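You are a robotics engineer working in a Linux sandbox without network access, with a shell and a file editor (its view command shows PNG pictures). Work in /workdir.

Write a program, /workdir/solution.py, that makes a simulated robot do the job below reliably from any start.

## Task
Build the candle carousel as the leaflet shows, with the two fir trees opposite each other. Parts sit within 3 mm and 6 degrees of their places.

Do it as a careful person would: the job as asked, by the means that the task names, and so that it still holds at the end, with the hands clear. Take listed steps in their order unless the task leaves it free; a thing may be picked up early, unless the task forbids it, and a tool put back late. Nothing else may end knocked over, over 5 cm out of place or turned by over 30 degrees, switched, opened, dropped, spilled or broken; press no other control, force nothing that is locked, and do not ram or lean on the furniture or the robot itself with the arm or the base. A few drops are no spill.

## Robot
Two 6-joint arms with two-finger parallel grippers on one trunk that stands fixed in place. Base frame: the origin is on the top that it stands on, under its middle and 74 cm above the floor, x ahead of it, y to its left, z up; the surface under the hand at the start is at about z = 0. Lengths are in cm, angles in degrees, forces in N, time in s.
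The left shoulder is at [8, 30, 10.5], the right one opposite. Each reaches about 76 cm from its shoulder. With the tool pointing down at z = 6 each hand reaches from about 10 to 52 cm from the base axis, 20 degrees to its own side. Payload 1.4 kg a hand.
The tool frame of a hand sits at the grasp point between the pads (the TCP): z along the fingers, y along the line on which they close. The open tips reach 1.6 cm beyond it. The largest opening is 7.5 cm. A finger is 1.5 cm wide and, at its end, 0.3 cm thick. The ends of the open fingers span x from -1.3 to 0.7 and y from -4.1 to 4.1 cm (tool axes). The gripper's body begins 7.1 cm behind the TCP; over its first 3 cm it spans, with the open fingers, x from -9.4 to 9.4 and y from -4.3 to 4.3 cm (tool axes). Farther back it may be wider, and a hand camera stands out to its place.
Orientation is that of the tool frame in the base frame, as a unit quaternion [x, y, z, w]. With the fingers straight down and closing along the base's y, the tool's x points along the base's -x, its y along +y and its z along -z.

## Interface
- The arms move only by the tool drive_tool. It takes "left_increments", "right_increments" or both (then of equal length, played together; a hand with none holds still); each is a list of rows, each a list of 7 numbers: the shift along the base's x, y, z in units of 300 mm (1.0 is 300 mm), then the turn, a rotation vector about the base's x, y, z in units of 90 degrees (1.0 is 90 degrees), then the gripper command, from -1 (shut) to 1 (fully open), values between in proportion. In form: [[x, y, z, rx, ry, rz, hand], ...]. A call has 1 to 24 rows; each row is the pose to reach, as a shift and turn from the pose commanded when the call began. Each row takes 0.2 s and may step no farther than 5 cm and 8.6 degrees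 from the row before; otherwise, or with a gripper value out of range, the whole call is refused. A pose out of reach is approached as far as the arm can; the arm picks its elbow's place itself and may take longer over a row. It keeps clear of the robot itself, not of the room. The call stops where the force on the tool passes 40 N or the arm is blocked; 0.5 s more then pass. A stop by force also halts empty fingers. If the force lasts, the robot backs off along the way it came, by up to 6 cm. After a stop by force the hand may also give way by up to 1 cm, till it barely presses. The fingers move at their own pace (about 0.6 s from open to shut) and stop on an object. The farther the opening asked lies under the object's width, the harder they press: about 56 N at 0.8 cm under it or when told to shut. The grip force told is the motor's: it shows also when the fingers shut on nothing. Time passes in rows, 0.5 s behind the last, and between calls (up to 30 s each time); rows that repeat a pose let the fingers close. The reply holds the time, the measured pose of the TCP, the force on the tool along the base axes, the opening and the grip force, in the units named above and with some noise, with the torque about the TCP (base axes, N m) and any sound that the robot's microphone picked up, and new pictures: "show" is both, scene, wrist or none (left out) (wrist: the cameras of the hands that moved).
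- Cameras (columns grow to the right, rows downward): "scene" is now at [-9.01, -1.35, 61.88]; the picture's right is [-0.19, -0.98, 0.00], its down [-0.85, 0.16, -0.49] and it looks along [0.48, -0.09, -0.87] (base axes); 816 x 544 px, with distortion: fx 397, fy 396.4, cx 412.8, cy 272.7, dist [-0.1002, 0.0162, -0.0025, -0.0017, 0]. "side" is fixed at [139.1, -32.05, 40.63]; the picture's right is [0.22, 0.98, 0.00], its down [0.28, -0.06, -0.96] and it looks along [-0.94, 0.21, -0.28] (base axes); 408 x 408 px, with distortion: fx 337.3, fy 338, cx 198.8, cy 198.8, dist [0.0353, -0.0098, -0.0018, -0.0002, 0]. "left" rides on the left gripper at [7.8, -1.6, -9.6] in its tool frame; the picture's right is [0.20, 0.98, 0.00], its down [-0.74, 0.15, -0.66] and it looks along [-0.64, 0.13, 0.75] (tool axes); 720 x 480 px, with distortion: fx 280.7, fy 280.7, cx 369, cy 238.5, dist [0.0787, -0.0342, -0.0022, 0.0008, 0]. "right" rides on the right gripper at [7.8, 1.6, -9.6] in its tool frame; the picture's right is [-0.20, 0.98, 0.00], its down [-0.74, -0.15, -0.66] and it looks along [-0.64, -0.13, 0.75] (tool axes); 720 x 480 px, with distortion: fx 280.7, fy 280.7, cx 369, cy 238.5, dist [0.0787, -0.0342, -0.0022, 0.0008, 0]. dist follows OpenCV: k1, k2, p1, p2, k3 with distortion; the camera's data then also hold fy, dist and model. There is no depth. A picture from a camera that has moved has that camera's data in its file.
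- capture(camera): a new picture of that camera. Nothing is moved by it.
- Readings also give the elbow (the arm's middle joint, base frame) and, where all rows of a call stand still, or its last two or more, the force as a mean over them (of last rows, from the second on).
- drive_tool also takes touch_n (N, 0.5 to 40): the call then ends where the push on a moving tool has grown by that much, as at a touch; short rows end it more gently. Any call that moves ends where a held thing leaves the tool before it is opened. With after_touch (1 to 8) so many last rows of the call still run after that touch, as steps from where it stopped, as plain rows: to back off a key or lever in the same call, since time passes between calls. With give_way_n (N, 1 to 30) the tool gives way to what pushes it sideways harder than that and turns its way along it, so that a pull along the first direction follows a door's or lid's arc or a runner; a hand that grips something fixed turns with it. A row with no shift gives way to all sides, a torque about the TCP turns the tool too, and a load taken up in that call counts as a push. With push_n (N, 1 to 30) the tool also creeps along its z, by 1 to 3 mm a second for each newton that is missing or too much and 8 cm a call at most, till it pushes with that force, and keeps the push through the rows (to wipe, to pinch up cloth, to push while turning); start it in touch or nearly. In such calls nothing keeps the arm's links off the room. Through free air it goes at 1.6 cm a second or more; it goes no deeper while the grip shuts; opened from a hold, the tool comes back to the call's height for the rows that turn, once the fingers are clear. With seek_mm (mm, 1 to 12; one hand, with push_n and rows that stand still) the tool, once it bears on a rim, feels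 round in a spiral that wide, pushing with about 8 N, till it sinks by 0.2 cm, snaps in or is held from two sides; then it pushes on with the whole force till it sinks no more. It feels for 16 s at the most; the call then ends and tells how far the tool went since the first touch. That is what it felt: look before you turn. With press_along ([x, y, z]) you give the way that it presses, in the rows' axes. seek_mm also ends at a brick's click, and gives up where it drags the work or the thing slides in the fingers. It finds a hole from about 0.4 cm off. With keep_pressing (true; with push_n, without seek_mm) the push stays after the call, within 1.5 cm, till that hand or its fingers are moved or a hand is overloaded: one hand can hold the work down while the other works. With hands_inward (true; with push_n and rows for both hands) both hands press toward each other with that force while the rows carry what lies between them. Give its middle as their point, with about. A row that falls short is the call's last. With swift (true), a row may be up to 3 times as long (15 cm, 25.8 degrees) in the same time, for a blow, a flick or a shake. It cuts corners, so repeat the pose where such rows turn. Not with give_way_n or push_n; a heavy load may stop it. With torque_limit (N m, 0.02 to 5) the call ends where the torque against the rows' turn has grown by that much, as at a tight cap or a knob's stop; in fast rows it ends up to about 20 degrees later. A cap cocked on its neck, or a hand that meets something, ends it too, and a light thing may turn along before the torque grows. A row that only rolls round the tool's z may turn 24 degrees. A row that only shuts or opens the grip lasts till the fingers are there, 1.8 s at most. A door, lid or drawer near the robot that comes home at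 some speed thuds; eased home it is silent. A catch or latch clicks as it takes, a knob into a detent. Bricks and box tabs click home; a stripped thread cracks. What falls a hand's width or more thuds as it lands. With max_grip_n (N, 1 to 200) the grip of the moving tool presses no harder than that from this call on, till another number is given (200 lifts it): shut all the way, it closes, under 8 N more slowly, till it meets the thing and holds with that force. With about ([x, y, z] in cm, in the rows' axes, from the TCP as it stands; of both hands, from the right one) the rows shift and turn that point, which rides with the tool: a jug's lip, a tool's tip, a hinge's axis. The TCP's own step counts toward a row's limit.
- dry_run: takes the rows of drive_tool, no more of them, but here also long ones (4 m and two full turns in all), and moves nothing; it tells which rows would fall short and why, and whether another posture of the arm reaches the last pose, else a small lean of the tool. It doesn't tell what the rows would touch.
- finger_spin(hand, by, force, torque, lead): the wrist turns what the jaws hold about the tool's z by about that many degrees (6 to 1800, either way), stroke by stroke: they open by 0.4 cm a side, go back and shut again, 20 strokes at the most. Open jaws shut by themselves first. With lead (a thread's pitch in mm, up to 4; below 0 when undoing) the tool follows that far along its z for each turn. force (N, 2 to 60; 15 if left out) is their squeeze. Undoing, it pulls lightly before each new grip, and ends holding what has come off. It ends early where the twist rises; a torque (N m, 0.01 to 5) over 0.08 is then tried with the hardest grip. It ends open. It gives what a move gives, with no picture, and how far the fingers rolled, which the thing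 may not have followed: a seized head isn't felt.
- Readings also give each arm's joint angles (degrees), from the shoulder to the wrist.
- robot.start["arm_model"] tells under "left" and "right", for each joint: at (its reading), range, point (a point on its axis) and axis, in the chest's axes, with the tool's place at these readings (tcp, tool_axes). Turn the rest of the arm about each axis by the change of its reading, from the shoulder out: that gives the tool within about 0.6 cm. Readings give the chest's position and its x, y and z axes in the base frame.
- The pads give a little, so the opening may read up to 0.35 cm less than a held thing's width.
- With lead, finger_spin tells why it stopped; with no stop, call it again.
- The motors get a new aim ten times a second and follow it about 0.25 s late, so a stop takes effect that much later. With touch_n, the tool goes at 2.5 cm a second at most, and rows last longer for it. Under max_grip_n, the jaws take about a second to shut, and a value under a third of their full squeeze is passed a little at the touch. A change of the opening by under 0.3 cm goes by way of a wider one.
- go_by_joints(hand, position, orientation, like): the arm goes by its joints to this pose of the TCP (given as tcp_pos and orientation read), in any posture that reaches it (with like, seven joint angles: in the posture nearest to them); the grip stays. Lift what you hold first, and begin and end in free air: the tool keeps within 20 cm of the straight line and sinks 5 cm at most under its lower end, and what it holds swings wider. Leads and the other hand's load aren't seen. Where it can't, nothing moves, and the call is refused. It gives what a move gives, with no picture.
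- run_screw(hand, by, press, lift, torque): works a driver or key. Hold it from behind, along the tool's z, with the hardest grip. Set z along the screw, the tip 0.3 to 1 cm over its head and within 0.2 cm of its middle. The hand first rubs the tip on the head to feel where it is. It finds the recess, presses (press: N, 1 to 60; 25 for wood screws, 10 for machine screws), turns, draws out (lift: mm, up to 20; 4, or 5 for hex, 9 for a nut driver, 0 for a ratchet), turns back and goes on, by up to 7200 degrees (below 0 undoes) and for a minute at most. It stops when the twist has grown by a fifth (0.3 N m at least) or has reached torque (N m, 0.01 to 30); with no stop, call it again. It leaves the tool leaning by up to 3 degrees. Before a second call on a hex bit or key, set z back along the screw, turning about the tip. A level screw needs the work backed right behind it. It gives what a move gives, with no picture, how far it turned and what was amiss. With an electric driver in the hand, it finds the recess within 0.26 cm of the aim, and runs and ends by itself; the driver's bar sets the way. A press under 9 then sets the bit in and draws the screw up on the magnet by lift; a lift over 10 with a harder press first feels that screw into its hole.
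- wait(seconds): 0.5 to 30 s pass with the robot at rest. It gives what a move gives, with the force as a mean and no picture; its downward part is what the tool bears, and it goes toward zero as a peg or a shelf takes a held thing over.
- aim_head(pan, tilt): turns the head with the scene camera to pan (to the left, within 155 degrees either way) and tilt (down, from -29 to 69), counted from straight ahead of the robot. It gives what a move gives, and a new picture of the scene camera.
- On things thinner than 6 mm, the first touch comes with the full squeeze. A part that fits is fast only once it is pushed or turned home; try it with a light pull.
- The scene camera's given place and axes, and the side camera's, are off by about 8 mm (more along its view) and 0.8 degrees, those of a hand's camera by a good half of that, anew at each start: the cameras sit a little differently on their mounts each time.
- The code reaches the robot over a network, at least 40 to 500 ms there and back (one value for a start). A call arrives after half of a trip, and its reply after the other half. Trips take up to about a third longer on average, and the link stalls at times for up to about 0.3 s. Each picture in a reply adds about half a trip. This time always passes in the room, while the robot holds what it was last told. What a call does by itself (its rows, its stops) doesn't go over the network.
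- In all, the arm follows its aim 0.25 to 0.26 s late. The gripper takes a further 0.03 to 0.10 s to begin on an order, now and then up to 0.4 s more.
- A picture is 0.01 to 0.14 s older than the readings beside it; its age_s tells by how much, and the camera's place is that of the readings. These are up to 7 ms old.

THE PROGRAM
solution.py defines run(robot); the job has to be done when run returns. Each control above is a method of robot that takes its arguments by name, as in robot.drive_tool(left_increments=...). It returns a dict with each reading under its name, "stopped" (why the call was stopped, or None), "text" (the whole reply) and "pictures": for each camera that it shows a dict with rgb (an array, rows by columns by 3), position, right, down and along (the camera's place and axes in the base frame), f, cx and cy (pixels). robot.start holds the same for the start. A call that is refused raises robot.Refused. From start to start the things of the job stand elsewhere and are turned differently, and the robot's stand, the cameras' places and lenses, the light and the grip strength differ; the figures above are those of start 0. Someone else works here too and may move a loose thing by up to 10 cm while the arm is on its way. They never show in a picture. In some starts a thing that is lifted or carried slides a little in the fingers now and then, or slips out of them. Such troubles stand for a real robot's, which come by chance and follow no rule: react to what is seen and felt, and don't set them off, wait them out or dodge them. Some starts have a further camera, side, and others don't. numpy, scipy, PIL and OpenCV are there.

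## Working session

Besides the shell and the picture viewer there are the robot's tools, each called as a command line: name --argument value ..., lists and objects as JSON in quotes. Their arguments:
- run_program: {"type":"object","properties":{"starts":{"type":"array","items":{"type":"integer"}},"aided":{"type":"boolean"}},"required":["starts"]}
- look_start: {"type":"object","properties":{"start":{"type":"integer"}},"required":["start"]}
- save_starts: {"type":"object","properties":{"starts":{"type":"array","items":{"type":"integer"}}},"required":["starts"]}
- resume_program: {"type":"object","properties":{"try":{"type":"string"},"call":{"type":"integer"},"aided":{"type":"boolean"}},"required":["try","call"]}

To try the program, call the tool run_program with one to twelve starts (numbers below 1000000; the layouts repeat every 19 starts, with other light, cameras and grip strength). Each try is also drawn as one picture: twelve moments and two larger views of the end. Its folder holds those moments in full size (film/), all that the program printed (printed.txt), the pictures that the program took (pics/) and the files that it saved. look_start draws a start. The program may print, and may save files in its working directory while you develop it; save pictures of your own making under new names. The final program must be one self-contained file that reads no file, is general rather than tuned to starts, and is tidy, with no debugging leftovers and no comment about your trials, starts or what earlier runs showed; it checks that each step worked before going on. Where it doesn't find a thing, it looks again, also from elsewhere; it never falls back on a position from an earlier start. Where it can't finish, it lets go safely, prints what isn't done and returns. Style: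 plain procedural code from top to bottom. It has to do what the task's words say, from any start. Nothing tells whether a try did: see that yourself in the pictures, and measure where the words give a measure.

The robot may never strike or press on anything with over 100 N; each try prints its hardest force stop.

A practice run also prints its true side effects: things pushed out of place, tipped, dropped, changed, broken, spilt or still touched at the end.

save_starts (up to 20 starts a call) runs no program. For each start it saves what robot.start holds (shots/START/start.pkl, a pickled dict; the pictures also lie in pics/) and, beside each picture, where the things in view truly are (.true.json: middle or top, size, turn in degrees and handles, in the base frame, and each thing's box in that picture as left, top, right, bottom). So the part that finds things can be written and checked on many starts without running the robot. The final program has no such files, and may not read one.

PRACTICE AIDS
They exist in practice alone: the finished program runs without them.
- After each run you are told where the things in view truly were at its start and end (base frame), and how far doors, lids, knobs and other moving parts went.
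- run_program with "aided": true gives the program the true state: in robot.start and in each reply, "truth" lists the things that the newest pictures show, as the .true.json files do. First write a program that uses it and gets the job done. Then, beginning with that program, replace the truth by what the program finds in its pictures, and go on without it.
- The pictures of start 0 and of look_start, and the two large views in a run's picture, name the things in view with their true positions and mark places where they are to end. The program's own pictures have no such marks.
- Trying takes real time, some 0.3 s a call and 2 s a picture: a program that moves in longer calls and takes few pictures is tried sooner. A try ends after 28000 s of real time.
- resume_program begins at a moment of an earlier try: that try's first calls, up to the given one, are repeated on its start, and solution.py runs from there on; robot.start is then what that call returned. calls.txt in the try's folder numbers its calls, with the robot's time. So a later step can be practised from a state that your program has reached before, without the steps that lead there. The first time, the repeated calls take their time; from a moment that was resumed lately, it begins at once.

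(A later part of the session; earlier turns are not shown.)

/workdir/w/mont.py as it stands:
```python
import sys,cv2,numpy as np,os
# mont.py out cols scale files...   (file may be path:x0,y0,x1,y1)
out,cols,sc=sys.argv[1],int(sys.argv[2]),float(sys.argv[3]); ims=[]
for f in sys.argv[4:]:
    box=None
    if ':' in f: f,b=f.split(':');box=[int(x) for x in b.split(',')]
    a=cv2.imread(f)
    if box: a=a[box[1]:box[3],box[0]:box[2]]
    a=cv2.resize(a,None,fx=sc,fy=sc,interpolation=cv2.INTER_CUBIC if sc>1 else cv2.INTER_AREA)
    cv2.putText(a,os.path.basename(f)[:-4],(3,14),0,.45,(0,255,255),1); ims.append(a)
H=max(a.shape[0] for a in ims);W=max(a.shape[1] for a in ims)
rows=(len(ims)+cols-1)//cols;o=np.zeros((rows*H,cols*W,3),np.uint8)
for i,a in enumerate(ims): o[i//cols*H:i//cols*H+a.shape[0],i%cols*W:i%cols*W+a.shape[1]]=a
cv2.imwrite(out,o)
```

run_program --starts '[3,17]' --aided true

```text
start 3: the program ran to its end; ended at 1409 s after 1014 calls; force stops 1, the hardest at 40 N; side effects: carousel vane4 is still touched; picture: runs/021_start3/film.png
truly, at the start (base frame, cm): carousel base middle [41.0, -9.9, 2.8], turned 135.0 degrees; carousel turntable middle [23.3, -2.8, 9.3], turned 135.0 degrees; wooden fir tree middle [35.4, 7.1, 3.5], turned 135.0 degrees; wooden snowman middle [27.6, 14.8, 3.4], turned 135.0 degrees; wooden fir tree middle [31.5, 11.0, 3.5], turned 135.0 degrees; wooden toadstool middle [23.7, 18.7, 2.8], turned 135.0 degrees; red candle middle [40.7, 12.4, 4.2], turned 135.0 degrees; red candle middle [36.8, 16.3, 4.2], turned 135.0 degrees; red candle middle [32.9, 20.2, 4.2], turned 135.0 degrees; red candle middle [29.0, 24.0, 4.2], turned 135.0 degrees; carousel pillar middle [15.6, 2.8, 7.9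], turned 135.0 degrees; carousel pillar middle [11.3, 7.1, 7.9], turned 135.0 degrees; carousel crossbar middle [24.4, 8.8, 1.3], turned 135.0 degrees; carousel hub middle [59.0, -7.4, 3.2], turned 135.0 degrees; carousel vane middle [72.5, -25.8, 2.5], turned -135.0 degrees; carousel vane middle [67.5, -20.9, 2.5], turned -135.0 degrees
truly, at the end (base frame, cm): carousel base middle [34.7, 0.5, 2.8], turned 134.0 degrees; carousel turntable middle [34.6, 0.9, 11.6], turned -144.0 degrees; wooden fir tree middle [31.5, 1.2, 8.3], turned 61.0 degrees; wooden snowman middle [34.1, -2.3, 8.4], turned -145.0 degrees; wooden fir tree middle [37.7, 0.3, 8.5], turned -101.0 degrees; wooden toadstool middle [35.1, 3.7, 7.5], turned -46.0 degrees; red candle middle [34.6, -7.1, 6.6], turned 102.0 degrees; red candle middle [27.1, 0.5, 6.6], turned 104.0 degrees; red candle middle [34.8, 8.0, 6.6], turned 112.0 degrees; red candle middle [42.4, 0.3, 6.6], turned 35.0 degrees; carousel pillar middle [39.3, -4.1, 10.3], turned 94.0 degrees; carousel pillar middle [29.8, 5.7, 10.3], turned 161.0 degrees; carousel crossbar middle [34.4, 1.1, 16.7], turned 134.0 degrees; carousel hub middle [34.3, 1.5, 21.0], turned 33.0 degrees; carousel vane middle [65.8, -15.8, 2.4], turned -139.0 degrees; carousel vane middle [60.9, -10.8, 2.4], turned -138.0 degrees
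Trying again: the vane does not sit right
Trying again: the right arm was stopped: stopped in row 19 (right hand): the force on the tool passed its limit at 40 N (the readings are from after the stop); the commanded pose is now the measured one
Not finished: the vane does not go in

start 17: the program ran to its end; ended at 1114 s after 700 calls; force stops 0; side effects: none; picture: runs/021_start17/film.png
truly, at the start (base frame, cm): carousel base middle [41.0, -9.9, 2.8], turned 135.0 degrees; carousel turntable middle [23.3, -2.8, 9.3], turned 135.0 degrees; wooden fir tree middle [35.4, 7.1, 3.5], turned 135.0 degrees; wooden snowman middle [27.6, 14.8, 3.4], turned 135.0 degrees; wooden fir tree middle [31.5, 11.0, 3.5], turned 135.0 degrees; wooden toadstool middle [23.7, 18.7, 2.8], turned 135.0 degrees; red candle middle [40.7, 12.4, 4.2], turned 135.0 degrees; red candle middle [36.8, 16.3, 4.2], turned 135.0 degrees; red candle middle [32.9, 20.2, 4.2], turned 135.0 degrees; red candle middle [29.0, 24.0, 4.2], turned 135.0 degrees; carousel pillar middle [15.6, 2.8, 7.9], turned 135.0 degrees; carousel pillar middle [11.3, 7.1, 7.9], turned 135.0 degrees; carousel crossbar middle [24.4, 8.8, 1.3], turned 135.0 degrees; carousel hub middle [59.0, -7.4, 3.2], turned 135.0 degrees; carousel vane middle [72.5, -25.8, 2.5], turned -135.0 degrees; carousel vane middle [67.5, -20.9, 2.5], turned -135.0 degrees
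truly, at the end (base frame, cm): carousel base middle [41.0, -9.9, 2.8], turned 135.0 degrees; carousel turntable middle [41.0, -9.9, 11.7], turned -109.0 degrees; wooden fir tree middle [39.7, -7.1, 8.4], turned 42.0 degrees; wooden snowman middle [38.2, -11.2, 8.2], turned 97.0 degrees; wooden fir tree middle [42.4, -12.7, 8.4], turned -51.0 degrees; wooden toadstool middle [43.9, -8.6, 7.7], turned -52.0 degrees; red candle middle [41.1, -17.5, 6.6], turned 100.0 degrees; red candle middle [33.4, -9.9, 6.6], turned 103.0 degrees; red candle middle [41.0, -2.3, 6.6], turned 114.0 degrees; red candle middle [48.7, -9.9, 6.6], turned 46.0 degrees; carousel pillar middle [45.8, -14.7, 10.3], turned 101.0 degrees; carousel pillar middle [36.2, -5.1, 10.3], turned 162.0 degrees; carousel crossbar middle [41.0, -9.9, 16.6], turned 135.0 degrees; carousel hub middle [13.0, -20.7, 2.5], turned -170.0 degrees; carousel vane middle [72.4, -25.8, 2.5], turned -136.0 degrees; carousel vane middle [67.5, -20.8, 2.5], turned -136.0 degrees
Trying again: the vane does not sit right
Trying again: the vane does not sit right
Trying again: the fingers did not close on the hub
Trying again: the fingers did not close on the hub
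Trying again: the fingers did not close on the hub
Not finished: no vane could be set in
```

```bash
cd /workdir; for s in 3 17; do echo == $s; w/lg 021_start$s 0 | grep -E "SITS|SITTING|TROUBLE|STOPPED|TURNED|FIND|CRASH|NOPATH" | cut -c1-150; done
```

```text
== 3
[61] SITS turntable b0.03 z0.00 a0.1 <[41.0 -9.9 11.7] 107 t0 [3.1 20.2]> t 99.4 real 187
[75] TURNED turntable -32 -32 <[41.0 -9.9 11.7] 107 t0 [3.1 20.2]> <[41.0 -9.9 11.7] 75 t0 [3.1 20.2]>
[107] SITS tree b0.02 z0.06 a0.5 <[38.1 -11.5 8.3] 118 t3 [5.4 11.1]> t 174.4 real 308
[143] SITS snowman b0.01 z0.04 a0.3 <[39.3 -7.1 8.1] 75 t3 [5.4 10.8]> t 235.8 real 460
[157] TURNED turntable -89 -90 <[40.7 -9.7 11.6] 75 t3 [2.8 20.5]> <[41.0 -9.6 11.7] -15 t2 [2.9 20.4]>
[195] SITS toadstool b0.04 z0.04 a0.9 <[38.2 -11.3 7.6] 82 t3 [5.5 9.8]> t 328.5 real 723
[210] TURNED turntable -89 -89 <[40.7 -9.7 11.6] -16 t3 [2.9 20.4]> <[41.4 -9.7 11.6] -105 t3 [2.8 20.5]>
[242] SITS tree b0.05 z0.06 a0.3 <[38.4 -11.5 8.4] 101 t0 [5.6 11.2]> <[43.7 -8.3 8.4] -61 t0 [5.6 11.2]> t 412.8 real 972
[275] SITS candle b0.05 z-.00 a0.2 <[48.6 -9.9 6.6] 35 t0 [3.1 10.1]> t 466.6 real 1138
[308] SITS candle b0.06 z-.01 a0.4 <[41.0 -17.5 6.6] 103 t0 [3.1 10.1]> <[48.6 -9.9 6.6] 35 t0 [3.1 10.1]> t 520.4 real 1286
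[338] SITS candle b0.04 z0.02 a0.4 <[41.0 -17.5 6.6] 103 t0 [3.1 10.1]> <[41.0 -2.3 6.6] 113 t0 [3.1 10.1]> <[48.6 -9.9 6.6] 35 t0 [3.1 10.1]> t 561.3
[373] SITS candle b0.06 z0.03 a0.9 <[41.0 -17.5 6.6] 103 t0 [3.1 10.1]> <[33.4 -9.9 6.6] 105 t0 [3.1 10.1]> <[41.0 -2.3 6.6] 113 t0 [3.1 10.1]> <[48.6
[405] SITS pillar b0.06 z-.01 a0.3 <[45.9 -14.7 10.3] 94 t0 [3.3 17.2]> t 667.7 real 1648
[441] SITS pillar b0.06 z-.01 a0.1 <[45.9 -14.7 10.3] 94 t0 [3.3 17.2]> <[36.3 -5.1 10.3] 162 t0 [3.3 17.2]> t 715.9 real 1819
[491] SITS crossbar b0.08 z-.03 a0.6 <[41.1 -10.0 16.6] 135 t0 [16.0 17.2]> t 771.8 real 2012
[522] SITS hub b0.03 z-.04 a0.2 <[41.0 -9.9 21.1] 121 t0 [18.6 23.5]> t 808.2 real 2124
[534] TURNED hub 28 28 <[41.0 -9.9 21.1] 121 t0 [18.6 23.5]> <[41.0 -9.9 21.1] 149 t0 [18.6 23.5]>
[605] SITS vane b0.09 z0.04 a3.0 t 901.9 real 2420
[618] TURNED hub -56 -54 <[40.6 -10.3 21.0] 148 t4 [18.4 23.7]> <[40.9 -9.9 21.1] 92 t3 [18.4 23.7]>
[745] NOT SITTING vane b0.29 z0.05 a6.0 t 1053.3 real 2921
[745] TROUBLE the vane does not sit right
[775] SITS vane b0.14 z0.10 a5.3 t 1089.6 real 3034
[789] TURNED hub -64 -64 <[40.4 -10.1 21.0] 94 t5 [18.3 23.8]> <[40.9 -9.8 21.1] 30 t3 [18.5 23.7]>
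[802] STOPPED drive_tool stopped in row 19 (right hand): the force on the tool passed its limit at 40 N (the readings are from after the stop); the co
[802] TROUBLE the right arm was stopped: stopped in row 19 (right hand): the force on the tool passed its limit at 40 N (the readings are from after t
[805] FIND AGAIN base ['scene'] True [40.9 -11. .7] [34.6 -.6 .7] <[34.7 .5 2.8] 134 t0 [.7 4.8]>
[805] FIND AGAIN vane ['scene'] True [70.6 -19. 1.1] [63.9 -8.4 .7]
[805] FIND AGAIN vane ['scene'] True [75.4 -24. 1.1] [70.6 -15.2 .7]
[807] FIND AGAIN vane ['scene'] True [65.7 -14. 1.1] [54.5 -19.2 .7]
== 17
[65] SITS turntable b0.03 z-.00 a0.1 <[41.0 -9.9 11.7] 108 t0 [3.1 20.2]> t 107.0 real 198
[78] TURNED turntable -33 -33 <[41.0 -9.9 11.7] 108 t0 [3.1 20.2]> <[41.0 -9.9 11.7] 75 t0 [3.1 20.2]>
[110] SITS toadstool b0.01 z0.02 a0.6 <[38.2 -11.6 7.5] 133 t3 [5.4 9.7]> t 186.4 real 321
[145] SITS tree b0.01 z0.05 a0.4 <[39.2 -7.3 8.3] 136 t3 [5.4 11.2]> t 243.9 real 485
[159] TURNED turntable -90 -91 <[40.6 -9.9 11.6] 77 t3 [2.8 20.5]> <[40.8 -9.6 11.6] -14 t3 [2.8 20.5]>
[193] SITS tree b0.01 z0.06 a0.2 <[38.1 -11.4 8.3] 136 t3 [5.4 11.2]> <[43.5 -8.3 8.5] 44 t3 [5.6 11.4]> t 335.4 real 728
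[207] TURNED turntable -88 -89 <[40.7 -9.7 11.6] -15 t3 [2.9 20.4]> <[41.3 -9.7 11.7] -105 t2 [2.8 20.5]>
[235] SITS snowman b0.02 z0.05 a0.1 <[38.4 -11.5 8.2] 101 t0 [5.6 10.9]> t 412.8 real 965
[268] SITS candle b0.04 z0.00 a0.2 <[48.7 -9.9 6.6] 46 t0 [3.1 10.1]> t 472.8 real 1156
[303] SITS candle b0.09 z0.03 a0.7 <[41.1 -17.5 6.6] 100 t0 [3.1 10.1]> <[48.7 -9.9 6.6] 46 t0 [3.1 10.1]> t 531.1 real 1308
[338] SITS candle b0.01 z0.03 a0.5 <[41.1 -17.5 6.6] 100 t0 [3.1 10.1]> <[41.0 -2.3 6.6] 114 t0 [3.1 10.1]> <[48.7 -9.9 6.6] 46 t0 [3.1 10.1]> t 578.9
[371] SITS candle b0.02 z0.05 a0.1 <[41.1 -17.5 6.6] 100 t0 [3.1 10.1]> <[33.4 -9.9 6.6] 104 t0 [3.1 10.1]> <[41.0 -2.3 6.6] 114 t0 [3.1 10.1]> <[48.7
[407] SITS pillar b0.02 z-.01 a0.2 <[45.9 -14.7 10.3] 101 t0 [3.3 17.2]> t 692.9 real 1741
[439] SITS pillar b0.03 z0.02 a0.0 <[45.9 -14.7 10.3] 101 t0 [3.3 17.2]> <[36.2 -5.1 10.3] 163 t0 [3.3 17.2]> t 741.6 real 1911
[480] SITS crossbar b0.09 z-.01 a0.1 <[41.0 -9.9 16.6] 135 t0 [16.0 17.2]> t 793.9 real 2080
[510] SITS hub b0.03 z-.04 a0.5 <[41.0 -9.9 21.1] 134 t0 [18.6 23.5]> t 831.3 real 2189
[547] SITS vane b0.03 z0.04 a4.4 t 885.4 real 2349
[558] TURNED hub -43 -42 <[40.8 -10.0 21.1] 134 t3 [18.4 23.7]> <[40.9 -9.9 21.1] 92 t2 [18.4 23.7]>
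[618] NOT SITTING vane b0.13 z0.02 a7.3 t 985.0 real 2673
[618] TROUBLE the vane does not sit right
[667] NOT SITTING vane b0.27 z-.61 a2.6 t 1038.9 real 2837
[667] TROUBLE the vane does not sit right
[676] TROUBLE the fingers did not close on the hub
[685] TROUBLE the fingers did not close on the hub
[692] TROUBLE the fingers did not close on the hub
[698] FIND AGAIN vane ['right'] False [39.7 -8.5 19.8] [39.7 -8.5 19.8]
[700] FIND AGAIN vane ['scene'] True [39.7 -8.5 19.8] [26.8 -17.1 .7]
```

View /workdir/runs/021_start17/film.png

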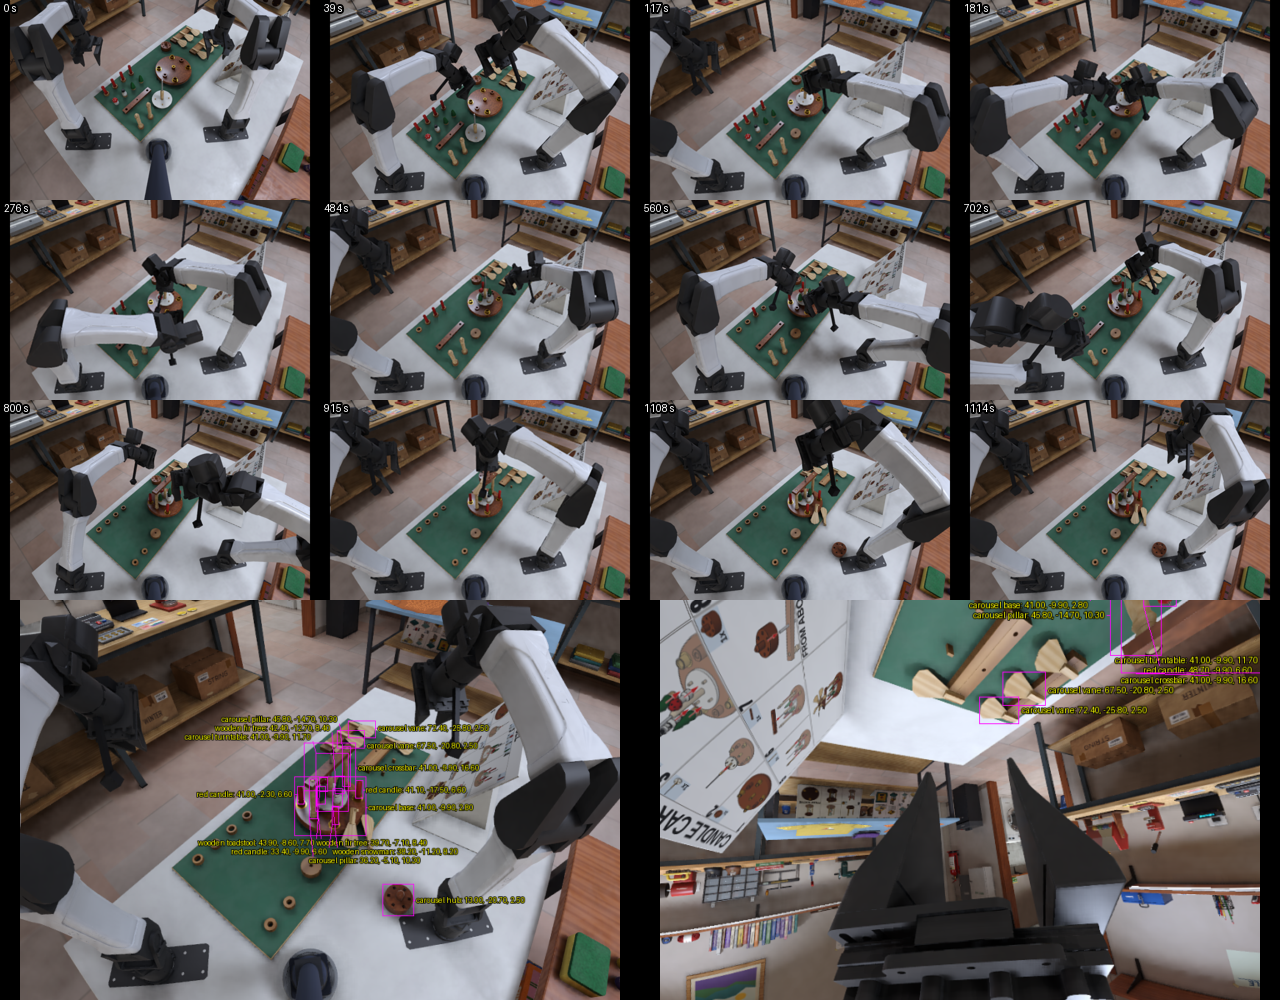

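```bash
cd /workdir; grep -h real runs/020_start*/log.txt | tr '\n' ' '; ls -la --time-style=full-iso runs/021_start3/log.txt runs/021_start17/log.txt runs/021_start3/v006l.jpg runs/021_start17/v006l.jpg runs/021_start3/film.png| awk '{print $7,$9}'; w/lg 021_start17 511 670
```

```text
[16] real 124.29205775260925 [16] real 129.69981575012207 [16] real 145.24338912963867 [16] real 134.38372254371643 [16] real 134.45363783836365 [16] real 137.08647084236145 [16] real 138.08392095565796 [16] real 142.6714427471161 01:59:21.463017894 runs/021_start17/log.txt
00:00:00.000000000 runs/021_start3/film.png
02:13:35.851431221 runs/021_start3/log.txt
[512] check [((.6) 246 'base') ((.65) 44 'vane')]
[513] look_at vane[.13 -.08 0.]1.7 s0.58/73
[515] look_at vane[-.13 -.03 0.].9 s0.48/160
[517] take vane[-.04 .09 0.].9 s0.39/182
[518] shut right 1.09 40.2
[520] look_at_load vane[-.01 .09 -.16]1.3 s0.50/194
[525] check [((.6) 203 'base') ((.66) 44 'vane')]
[527] look_at_load hub[0. -0. 0.].3 s0.62/194 vane[-.15 -.05 .12]1.1 s0.57/306
[532] line_up hub[-0. -0. 0.].5 s0.65/202 vane[.01 -.02 -.02].3 s0.54/304
[537] line_up hub[.01 0. -.01].1 s0.64/196 vane[-.02 -.01 0.].1 s0.55/311
[538] press b0.09 z1.41 a0.1 > .39 > b0.22 z0.82 a0.7 [1.4 2.0 2.6]
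[539] press b0.22 z0.82 a0.7 > .39 w > b0.09 z0.20 a0.2 [2.3 1.8 .7]
[540] press b0.09 z0.20 a0.2 > -.45 > b0.25 z0.04 a0.6 [1.1 .8 2.8]
[542] insert hub[.02 -.03 .01]1.4 s0.62/174 vane[.09 .03 -.04].7 s0.55/288
[547] sits hub[.01 -.01 .01]1.4 s0.63/234 vane[.01 -.05 .02]4.9 s0.63/264
[547] SITS vane b0.03 z0.04 a4.4 t 885.4 real 2349
[551] turn_carrier turnt[0. .01 -.01].4 s0.59/59 hub[-.01 .01 -.01].2 s0.61/287
[553] shut right 1.46 14.5
[558] look_at turnt[.01 -0. 0.]4.2 s0.61/60 hub[-.03 .01 .01]5.6 s0.63/270
[558] TURNED hub -43 -42 <[40.8 -10.0 21.1] 134 t3 [18.4 23.7]> <[40.9 -9.9 21.1] 92 t2 [18.4 23.7]>
[558] PLAN vane [60.9 -27.1] right pitch 52 turn 0 at 1.0 put 33 room .76 seat [39.5 -10.5]
[561] check [((.59) 246 'base') ((.68) 44 'vane')]
[562] look_at vane[.15 -.06 0.]1.6 s0.56/62
[564] look_at vane[-.19 -.07 0.].7 s0.51/166
[566] take vane[-.15 -.02 0.]1.5 s0.44/180
[569] take vane[.26 .18 0.].4 s0.44/178
[571] take vane[.05 .02 0.].1 s0.40/177
[572] shut right 1.09 39.7
[574] look_at_load vane[.21 .03 -.39]1.8 s0.52/202
[577] check [((.64) 162 'base') ((.73) 40 'vane')]
[579] look_at_load hub[-.07 .01 -.01]3.4 s0.53/136 vane[-.24 0. .29]1.4 s0.57/335
[584] line_up hub[-.01 -0. 0.].4 s0.51/140 vane[-.03 -.01 -.04].5 s0.59/340
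[589] line_up hub[-0. 0. -.01].1 s0.52/142 vane[-.02 -.03 -.02].4 s0.57/336
[590] press b0.08 z1.20 a0.5 > .39 > b0.16 z1.01 a1.0 [2.2 1.7 3.3]
[591] press b0.16 z1.01 a1.0 > .39 w > b0.22 z0.97 a1.3 [-.2 -.7 -.4]
[593] insert hub[.01 -.01 0.]1.0 s0.52/135 vane[.02 .01 .02].3 s0.57/343
[595] press b0.06 z1.13 a0.6 > .39 > b0.37 z0.99 a1.5 [.8 1.1 2.9]
[596] press b0.37 z0.99 a1.5 > .39 w > b0.30 z0.97 a1.3 [.3 .0 .3]
[598] insert hub[.01 -0. 0.].9 s0.50/130 vane[-0. -.02 -.01].3 s0.57/343
[604] line_up hub[-.01 .01 -0.].6 s0.54/140 vane[.01 -0. -.01].1 s0.57/332
[608] line_up hub[-0. -0. -.01].3 s0.51/141 vane[-.03 -.01 -.01].2 s0.57/333
[609] press b0.02 z1.21 a0.2 > .39 > b0.06 z0.50 a0.3 [1.9 1.6 1.5]
[610] press b0.06 z0.50 a0.3 > -.15 > b0.10 z0.14 a0.5 [-1.2 -2.0 -2.8]
[611] press b0.10 z0.14 a0.5 > -.5 > b0.38 z0.06 a1.1 [1.8 1.2 .6]
[613] insert hub[0. -.02 -0.]1.1 s0.52/106 vane[0. .02 .03].3 s0.57/324
[618] sits hub[-.01 -.01 -0.]1.5 s0.55/174 vane[-.09 -.2 -.09]4.6 s0.65/306
[618] NOT SITTING vane b0.13 z0.02 a7.3 t 985.0 real 2673
[618] TROUBLE the vane does not sit right
[618] PLAN vane [39.4 -10.8] right pitch 40 turn 0 at 1.0 put 35 room .64 seat [39.5 -10.8]
[620] check [((.65) 140 'base') ((.69) 24 'vane')]
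[621] look_at hub[.03 -0. -0.]1.5 s0.62/104 vane[0. -.07 .11]1.3 s0.70/126
[623] look_at hub[.02 -.01 0.].8 s0.62/108 vane[-.12 -.16 .08].8 s0.69/178
[625] take hub[-.04 .02 -0.]2.4 s0.55/86 vane[.07 .25 -.21]2.8 s0.57/256
[627] take hub[-.01 .01 0.]1.1 s0.58/85 vane[.03 .08 -.02].5 s0.56/262
[628] shut right 1.08 41.3
[630] look_at_load vane[-.07 .04 .01].7 s0.57/248
[632] check [((.64) 142 'base') ((.72) 36 'vane')]
[634] look_at_load hub[-.01 -.01 .01].7 s0.23/163 vane[-.03 -0. -0.].3 s0.57/372
[636] set_in turnt[-.03 -.01 -.02].2 s0.57/55 hub[0. -0. -0.]1.1 s0.22/162
[639] line_up hub[-.01 0. .01].8 s0.13/146 vane[.01 -.01 .01].3 s0.56/388
[642] line_up hub[.01 -.01 .02]5.9 s0.14/157 vane[.01 .01 0.].1 s0.57/390
[647] line_up hub[.01 -.01 .03]1.7 s0.10/161 vane[.01 -0. -0.].1 s0.55/392
[652] line_up hub[0. -.01 -.01]2.5 s0.08/148 vane[-.01 -.01 -.01].1 s0.54/357
[657] line_up hub[-.01 -0. 0.]5.7 s0.12/158 vane[0. .01 .01].1 s0.54/392
[658] press b0.26 z1.24 a6.2 > .39 > b0.13 z0.47 a0.6 [1.5 .8 1.2]
[659] press b0.13 z0.47 a0.6 > -.18 > b0.09 z-.06 a0.3 [1.3 .2 1.6]
[660] press b0.09 z-.06 a0.3 > -.5 > b0.10 z-.40 a0.5 [.9 -.2 1.5]
[662] insert hub[-.01 -.01 -.02]2.4 s0.08/114 vane[-.02 .03 -.01].5 s0.53/382
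[667] sits hub[-0. -.02 .01]2.0 s0.06/175 vane[.18 -.02 -.04]1.9 s0.13/314
[667] NOT SITTING vane b0.27 z-.61 a2.6 t 1038.9 real 2837
[667] TROUBLE the vane does not sit rightls: cannot access 'runs/021_start3/v006l.jpg': No such file or directory
ls: cannot access 'runs/021_start17/v006l.jpg': No such file or directory
```

```bash
cd /workdir; ls runs/021_start17 | wc -l; ls runs/021_start17 | tr '\n' ' ' | cut -c1-900; echo; ls runs/021_start17/pics | wc -l; ls runs/021_start17/pics | tail -30 | tr '\n' ' '; df -h /workdir | tail -1; w/lg 021_start3 535 810 | grep -vE "line_up|check" | cut -c1-130
```

```text
292
calls.txt ck110.pkl ck145.pkl ck193.pkl ck22.pkl ck235.pkl ck268.pkl ck303.pkl ck338.pkl ck371.pkl ck407.pkl ck439.pkl ck480.pkl ck510.pkl ck547.pkl ck65.pkl film film.png log.txt m0.jpg m1.jpg m2.jpg m3.jpg m4.jpg m5.jpg m6.jpg pics printed.txt solution.py v007l.jpg v010r.jpg v013l.jpg v016l.jpg v019r.jpg v022r.jpg v025r.jpg v026r.jpg v028r.jpg v029r.jpg v031r.jpg v034r.jpg v037r.jpg v043l.jpg v043r.jpg v048l.jpg v048r.jpg v052l.jpg v052r.jpg v055l.jpg v055r.jpg v060l.jpg v060r.jpg v065l.jpg v065r.jpg v070l.jpg v070r.jpg v078l.jpg v078r.jpg v082r.jpg v084r.jpg v087r.jpg v090r.jpg v096l.jpg v096r.jpg v101l.jpg v101r.jpg v105l.jpg v105r.jpg v110l.jpg v110r.jpg v113l.jpg v115l.jpg v118l.jpg v121l.jpg v124l.jpg v131l.jpg v131r.jpg v136l.jpg v136r.jpg v140l.jpg v140r.jpg v145l.jpg v145r.jpg v151l.jpg v151r.jpg v159l.jpg v159r.jpg v164r.jpg v166r.jpg v168r.jpg v171r.jpg v174r.jpg v180l.jpg v1

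618
686_left.json 686_left.png 687_right.json 687_right.png 691_left.json 691_left.png 692_right.json 692_right.png 696_left.json 696_left.png 697_right.json 697_right.png 701_left.json 701_left.png 702_right.json 702_right.png 711_left.json 711_left.png 712_right.json 712_right.png 720_left.json 720_left.png 721_right.json 721_right.png 728_scene.json 728_scene.png 729_right.json 729_right.png 731_scene.json 731_scene.png /dev/vda        252G  3.1G   79G   4% /
[537] look_at vane[.07 -.08 0.]1.6 s0.58/87
[539] look_at vane[-.08 .05 0.]1.1 s0.43/180
[541] take vane[.14 .29 0.]1.5 s0.41/180
[543] take vane[-.01 -.1 0.].7 s0.41/190
[544] shut right 1.11 46.2
[546] look_at_load vane[.28 .01 -.59]1.8 s0.52/202
[551] look_at_load hub[-.01 -0. -0.].5 s0.62/217 vane[.11 .08 -.01]1.0 s0.53/312
[553] set_in turnt[0. 0. 0.].2 s0.60/72 hub[-0. -0. -0.]1.6 s0.61/220
[575] press b0.06 z1.22 a0.2 > .39 > b0.32 z0.93 a1.2 [.9 1.0 2.2]
[576] press b0.32 z0.93 a1.2 > .39 w > b0.31 z0.90 a1.1 [.6 .5 .4]
[578] insert hub[-.02 -.02 -.01]2.5 s0.60/223 vane[-.01 .04 .02].3 s0.51/331
[595] press b0.07 z1.21 a0.6 > .39 > b0.18 z0.74 a0.5 [1.5 1.2 1.3]
[596] press b0.18 z0.74 a0.5 > .39 w > b0.12 z0.56 a0.2 [3.3 1.3 3.1]
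[597] press b0.12 z0.56 a0.2 > -.09 > b0.05 z0.02 a0.2 [1.1 .4 2.0]
[598] press b0.05 z0.02 a0.2 > -.5 > b0.33 z-.03 a0.7 [1.3 1.0 3.0]
[600] insert hub[-.02 -.03 .01]1.4 s0.57/218 vane[.18 -.03 -.19].9 s0.56/308
[605] sits hub[.01 0. -0.]2.2 s0.62/256 vane[.2 -.08 .01]2.9 s0.63/329
[605] SITS vane b0.09 z0.04 a3.0 t 901.9 real 2420
[610] turn_carrier turnt[-.01 .03 .02]2.0 s0.58/68 hub[.02 -.01 .01]2.6 s0.63/270
[613] shut right 1.49 14.6
[618] look_at turnt[.02 -.02 .01]3.5 s0.49/52 hub[-.04 .02 .01]5.1 s0.62/234
[618] TURNED hub -56 -54 <[40.6 -10.3 21.0] 148 t4 [18.4 23.7]> <[40.9 -9.9 21.1] 92 t3 [18.4 23.7]>
[618] PLAN vane [60.2 -29.] right pitch 52 turn 0 at 1.0 put 32 room .76 seat [39. -12.1]
[621] look_at vane[.08 -.07 0.]1.7 s0.59/90
[623] look_at vane[-.1 -.01 0.]1.1 s0.41/181
[625] take vane[.1 .26 0.]1.5 s0.43/192
[627] take vane[-.75 -.34 0.]1.7 s0.43/208
[630] take vane[-.07 -.17 0.].4 s0.46/190
[631] shut right 1.09 36.5
[633] look_at_load vane[-.07 -.01 -.13].9 s0.46/182
[638] look_at_load hub[-.01 -.01 -.01]9.7 s0.58/196 vane[-.48 .11 .74]1.8 s0.50/292
[648] press b0.03 z1.25 a0.8 > .39 > b0.21 z0.91 a1.2 [1.8 .8 2.2]
[649] press b0.21 z0.91 a1.2 > .39 w > b0.30 z0.91 a1.2 [.4 -.1 .6]
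[651] insert hub[0. -.01 -.02]1.1 s0.44/149 vane[-.01 .01 .01].2 s0.52/305
[662] press b0.05 z1.23 a0.6 > .39 > b0.21 z0.94 a1.2 [1.7 1.6 2.5]
[663] press b0.21 z0.94 a1.2 > .39 w > b0.15 z0.92 a1.2 [2.8 .7 2.6]
[665] insert hub[.01 -.01 -.02].7 s0.46/148 vane[.04 .02 -.05].2 s0.50/300
[677] press b0.07 z1.33 a0.2 > .39 > b0.24 z0.95 a1.0 [2.0 .2 1.9]
[678] press b0.24 z0.95 a1.0 > .39 w > b0.32 z0.94 a1.1 [.1 -1.3 2.2]
[680] insert hub[-0. 0. -.02]1.2 s0.46/148 vane[-0. .04 -.03].7 s0.52/304
[692] press b0.05 z1.24 a0.4 > .39 > b0.30 z0.91 a0.8 [1.4 -.3 2.2]
[693] press b0.30 z0.91 a0.8 > .39 w > b0.27 z0.92 a1.0 [1.8 .3 2.6]
[695] insert hub[0. 0. -.02].8 s0.44/155 vane[-.01 -.02 .01].1 s0.53/303
[707] press b0.09 z1.22 a0.4 > .39 > b0.16 z0.89 a1.1 [1.7 .0 1.8]
[708] press b0.16 z0.89 a1.1 > .39 w > b0.34 z0.90 a1.0 [3.7 1.9 3.0]
[710] insert hub[0. -.01 -.03].6 s0.47/152 vane[-.01 0. -.01].5 s0.54/304
[722] press b0.07 z1.09 a0.7 > .39 > b0.16 z0.91 a0.9 [3.6 1.4 4.7]
[723] press b0.16 z0.91 a0.9 > .39 w > b0.19 z0.91 a1.0 [2.6 -.6 1.9]
[725] insert hub[-0. 0. -.02].2 s0.44/151 vane[-.03 .02 -0.].5 s0.53/302
[735] press b0.09 z1.22 a0.2 > .39 > b0.20 z0.84 a0.9 [2.1 2.0 2.5]
[736] press b0.20 z0.84 a0.9 > .39 w > b0.14 z0.54 a0.2 [5.0 1.6 3.7]
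[737] press b0.14 z0.54 a0.2 > -.11 > b0.04 z0.03 a0.2 [.6 .8 1.1]
[738] press b0.04 z0.03 a0.2 > -.5 > b0.36 z0.00 a1.2 [2.4 .6 4.6]
[740] insert hub[-.02 0. -.03].9 s0.48/129 vane[-.02 -.01 .03].0 s0.54/296
[745] sits hub[-0. -.01 .03]3.5 s0.47/167 vane[.1 -.26 -.02]3.6 s0.65/320
[745] NOT SITTING vane b0.29 z0.05 a6.0 t 1053.3 real 2921
[745] TROUBLE the vane does not sit right
[745] PLAN vane [38.8 -12.4] right pitch 40 turn 0 at 1.0 put 35 room .69 seat [39.1 -12.3]
[748] look_at hub[.01 -.02 -.01]1.3 s0.60/106 vane[.05 -.05 .13]1.7 s0.71/136
[750] look_at hub[.01 -.02 .01]1.8 s0.61/110 vane[-.1 -.13 .06]1.5 s0.68/195
[752] take hub[.01 -.01 -.02].5 s0.58/88 vane[.12 .14 -.12]1.5 s0.54/293
[755] take hub[.02 0. -.01].9 s0.58/88 vane[.02 .03 -.02].4 s0.56/304
[756] shut right 1.11 43.6
[758] look_at_load vane[-.05 .1 .01]1.8 s0.56/273
[763] look_at_load hub[0. .03 -0.]1.2 s0.54/125 vane[-0. -.01 -0.].2 s0.58/397
[767] press b0.07 z1.16 a1.1 > .39 > b0.02 z0.18 a0.2 [-2.8 -.8 -2.3]
[768] press b0.02 z0.18 a0.2 > -.47 > b0.28 z0.06 a1.2 [6.0 2.5 6.7]
[770] insert hub[0. .03 -.01]2.1 s0.50/149 vane[.04 -0. .04].4 s0.56/379
[775] sits hub[0. -.03 .01]2.5 s0.58/197 vane[.03 -.16 .24]2.4 s0.67/296
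[775] SITS vane b0.14 z0.10 a5.3 t 1089.6 real 3034
[780] turn_carrier turnt[.01 .02 -.03]1.6 s0.63/46 hub[.02 -0. -.02]2.0 s0.57/229
[784] shut right 1.49 14.1
[789] look_at turnt[-.01 -.03 .01].6 s0.53/44 hub[-0. .06 .02]2.9 s0.62/198
[789] TURNED hub -64 -64 <[40.4 -10.1 21.0] 94 t5 [18.3 23.8]> <[40.9 -9.8 21.1] 30 t3 [18.5 23.7]>
[789] PLAN vane [65.1 -34.] right pitch 52 turn -24 at 1.5 put 32 room .7 seat [39.1 -12.2]
[792] look_at vane[.08 -.1 0.]2.0 s0.52/98
[794] look_at vane[-.15 -.08 0.].1 s0.51/236
[796] take vane[-.08 .11 0.].3 s0.54/274
[799] shut right 1.08 39.1
[801] look_at_load vane[.09 .11 -.3]2.5 s0.50/180
[802] STOPPED drive_tool stopped in row 19 (right hand): the force on the tool passed its limit at 40 N (the readings are from aft
[802] TROUBLE the right arm was stopped: stopped in row 19 (right hand): the force on the tool passed its limit at 40 N (the readi
[805] FIND AGAIN base ['scene'] True [40.9 -11. .7] [34.6 -.6 .7] <[34.7 .5 2.8] 134 t0 [.7 4.8]>
[805] FIND AGAIN vane ['scene'] True [70.6 -19. 1.1] [63.9 -8.4 .7]
[805] FIND AGAIN vane ['scene'] True [75.4 -24. 1.1] [70.6 -15.2 .7]
[807] FIND AGAIN vane ['scene'] True [65.7 -14. 1.1] [54.5 -19.2 .7]
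```

```bash
cd /workdir; sed -n '1,3p;795,806p' runs/021_start3/calls.txt | cut -c1-200; grep -A1 STOPPED runs/021_start3/log.txt | cut -c1-900; ls runs/021_start3/ | grep -E "v(79|80)"; python3 w/mont.py w/a.png 2 0.6 runs/021_start3/v796r.jpg runs/021_start3/v801r.jpg runs/021_start3/v805s.jpg runs/021_start3/v807r.jpg
```

```text
1 2.5 s drive_tool
2 4.7 s drive_tool
3 5.9 s aim_head
795 1133.5 s drive_tool
796 1133.5 s capture
797 1134.7 s drive_tool
798 1135.5 s drive_tool
799 1137.2 s drive_tool
800 1138.4 s drive_tool
801 1138.5 s capture
802 1144.3 s drive_tool
803 1145.4 s drive_tool
804 1149.2 s drive_tool
805 1151.0 s capture
806 1161.3 s drive_tool
[802] STOPPED drive_tool stopped in row 19 (right hand): the force on the tool passed its limit at 40 N (the readings are from after the stop); the commanded pose is now the measured one ['stops so far: 1, the hardest at 40 N', 'stopped in row 19 (right hand): the force on the tool passed its limit at 40 N (the readings are from after the stop); the commanded pose is now the measured one']
[802] TROUBLE the right arm was stopped: stopped in row 19 (right hand): the force on the tool passed its limit at 40 N (the readings are from after the stop); the commanded pose is now the measured one
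v792r.jpg
v794r.jpg
v796r.jpg
v801r.jpg
v805s.jpg
v807s.jpg[ WARN:0@0.040] global loadsave.cpp:275 findDecoder imread_('runs/021_start3/v807r.jpg'): can't open/read file: check file path/integrity
Traceback (most recent call last):
  File "/workdir/w/mont.py", line 9, in <module>
    a=cv2.resize(a,None,fx=sc,fy=sc,interpolation=cv2.INTER_CUBIC if sc>1 else cv2.INTER_AREA)
cv2.error: OpenCV(4.12.0) /io/opencv/modules/imgproc/src/resize.cpp:4208: error: (-215:Assertion failed) !ssize.empty() in function 'resize'
```

View /workdir/w/a.png

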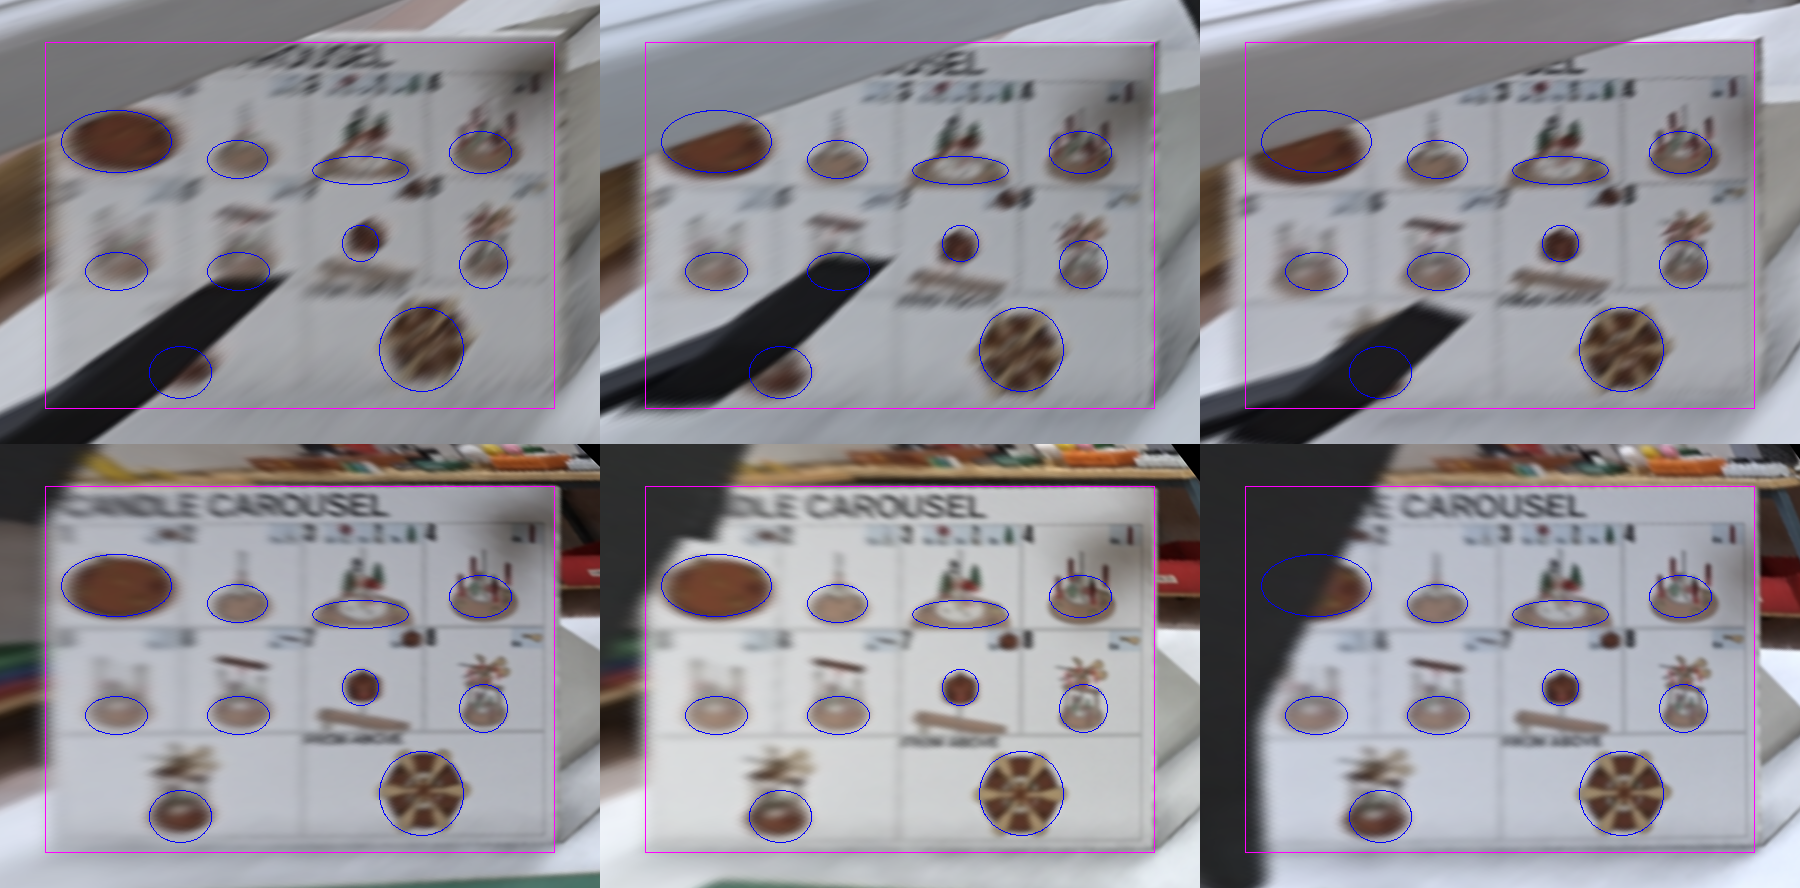

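```bash
cd /workdir; python3 w/mont.py w/a.png 2 0.6 runs/021_start3/v794r.jpg runs/021_start3/v796r.jpg runs/021_start3/v801r.jpg runs/021_start3/v805s.jpg
```

```text
(no output)
```

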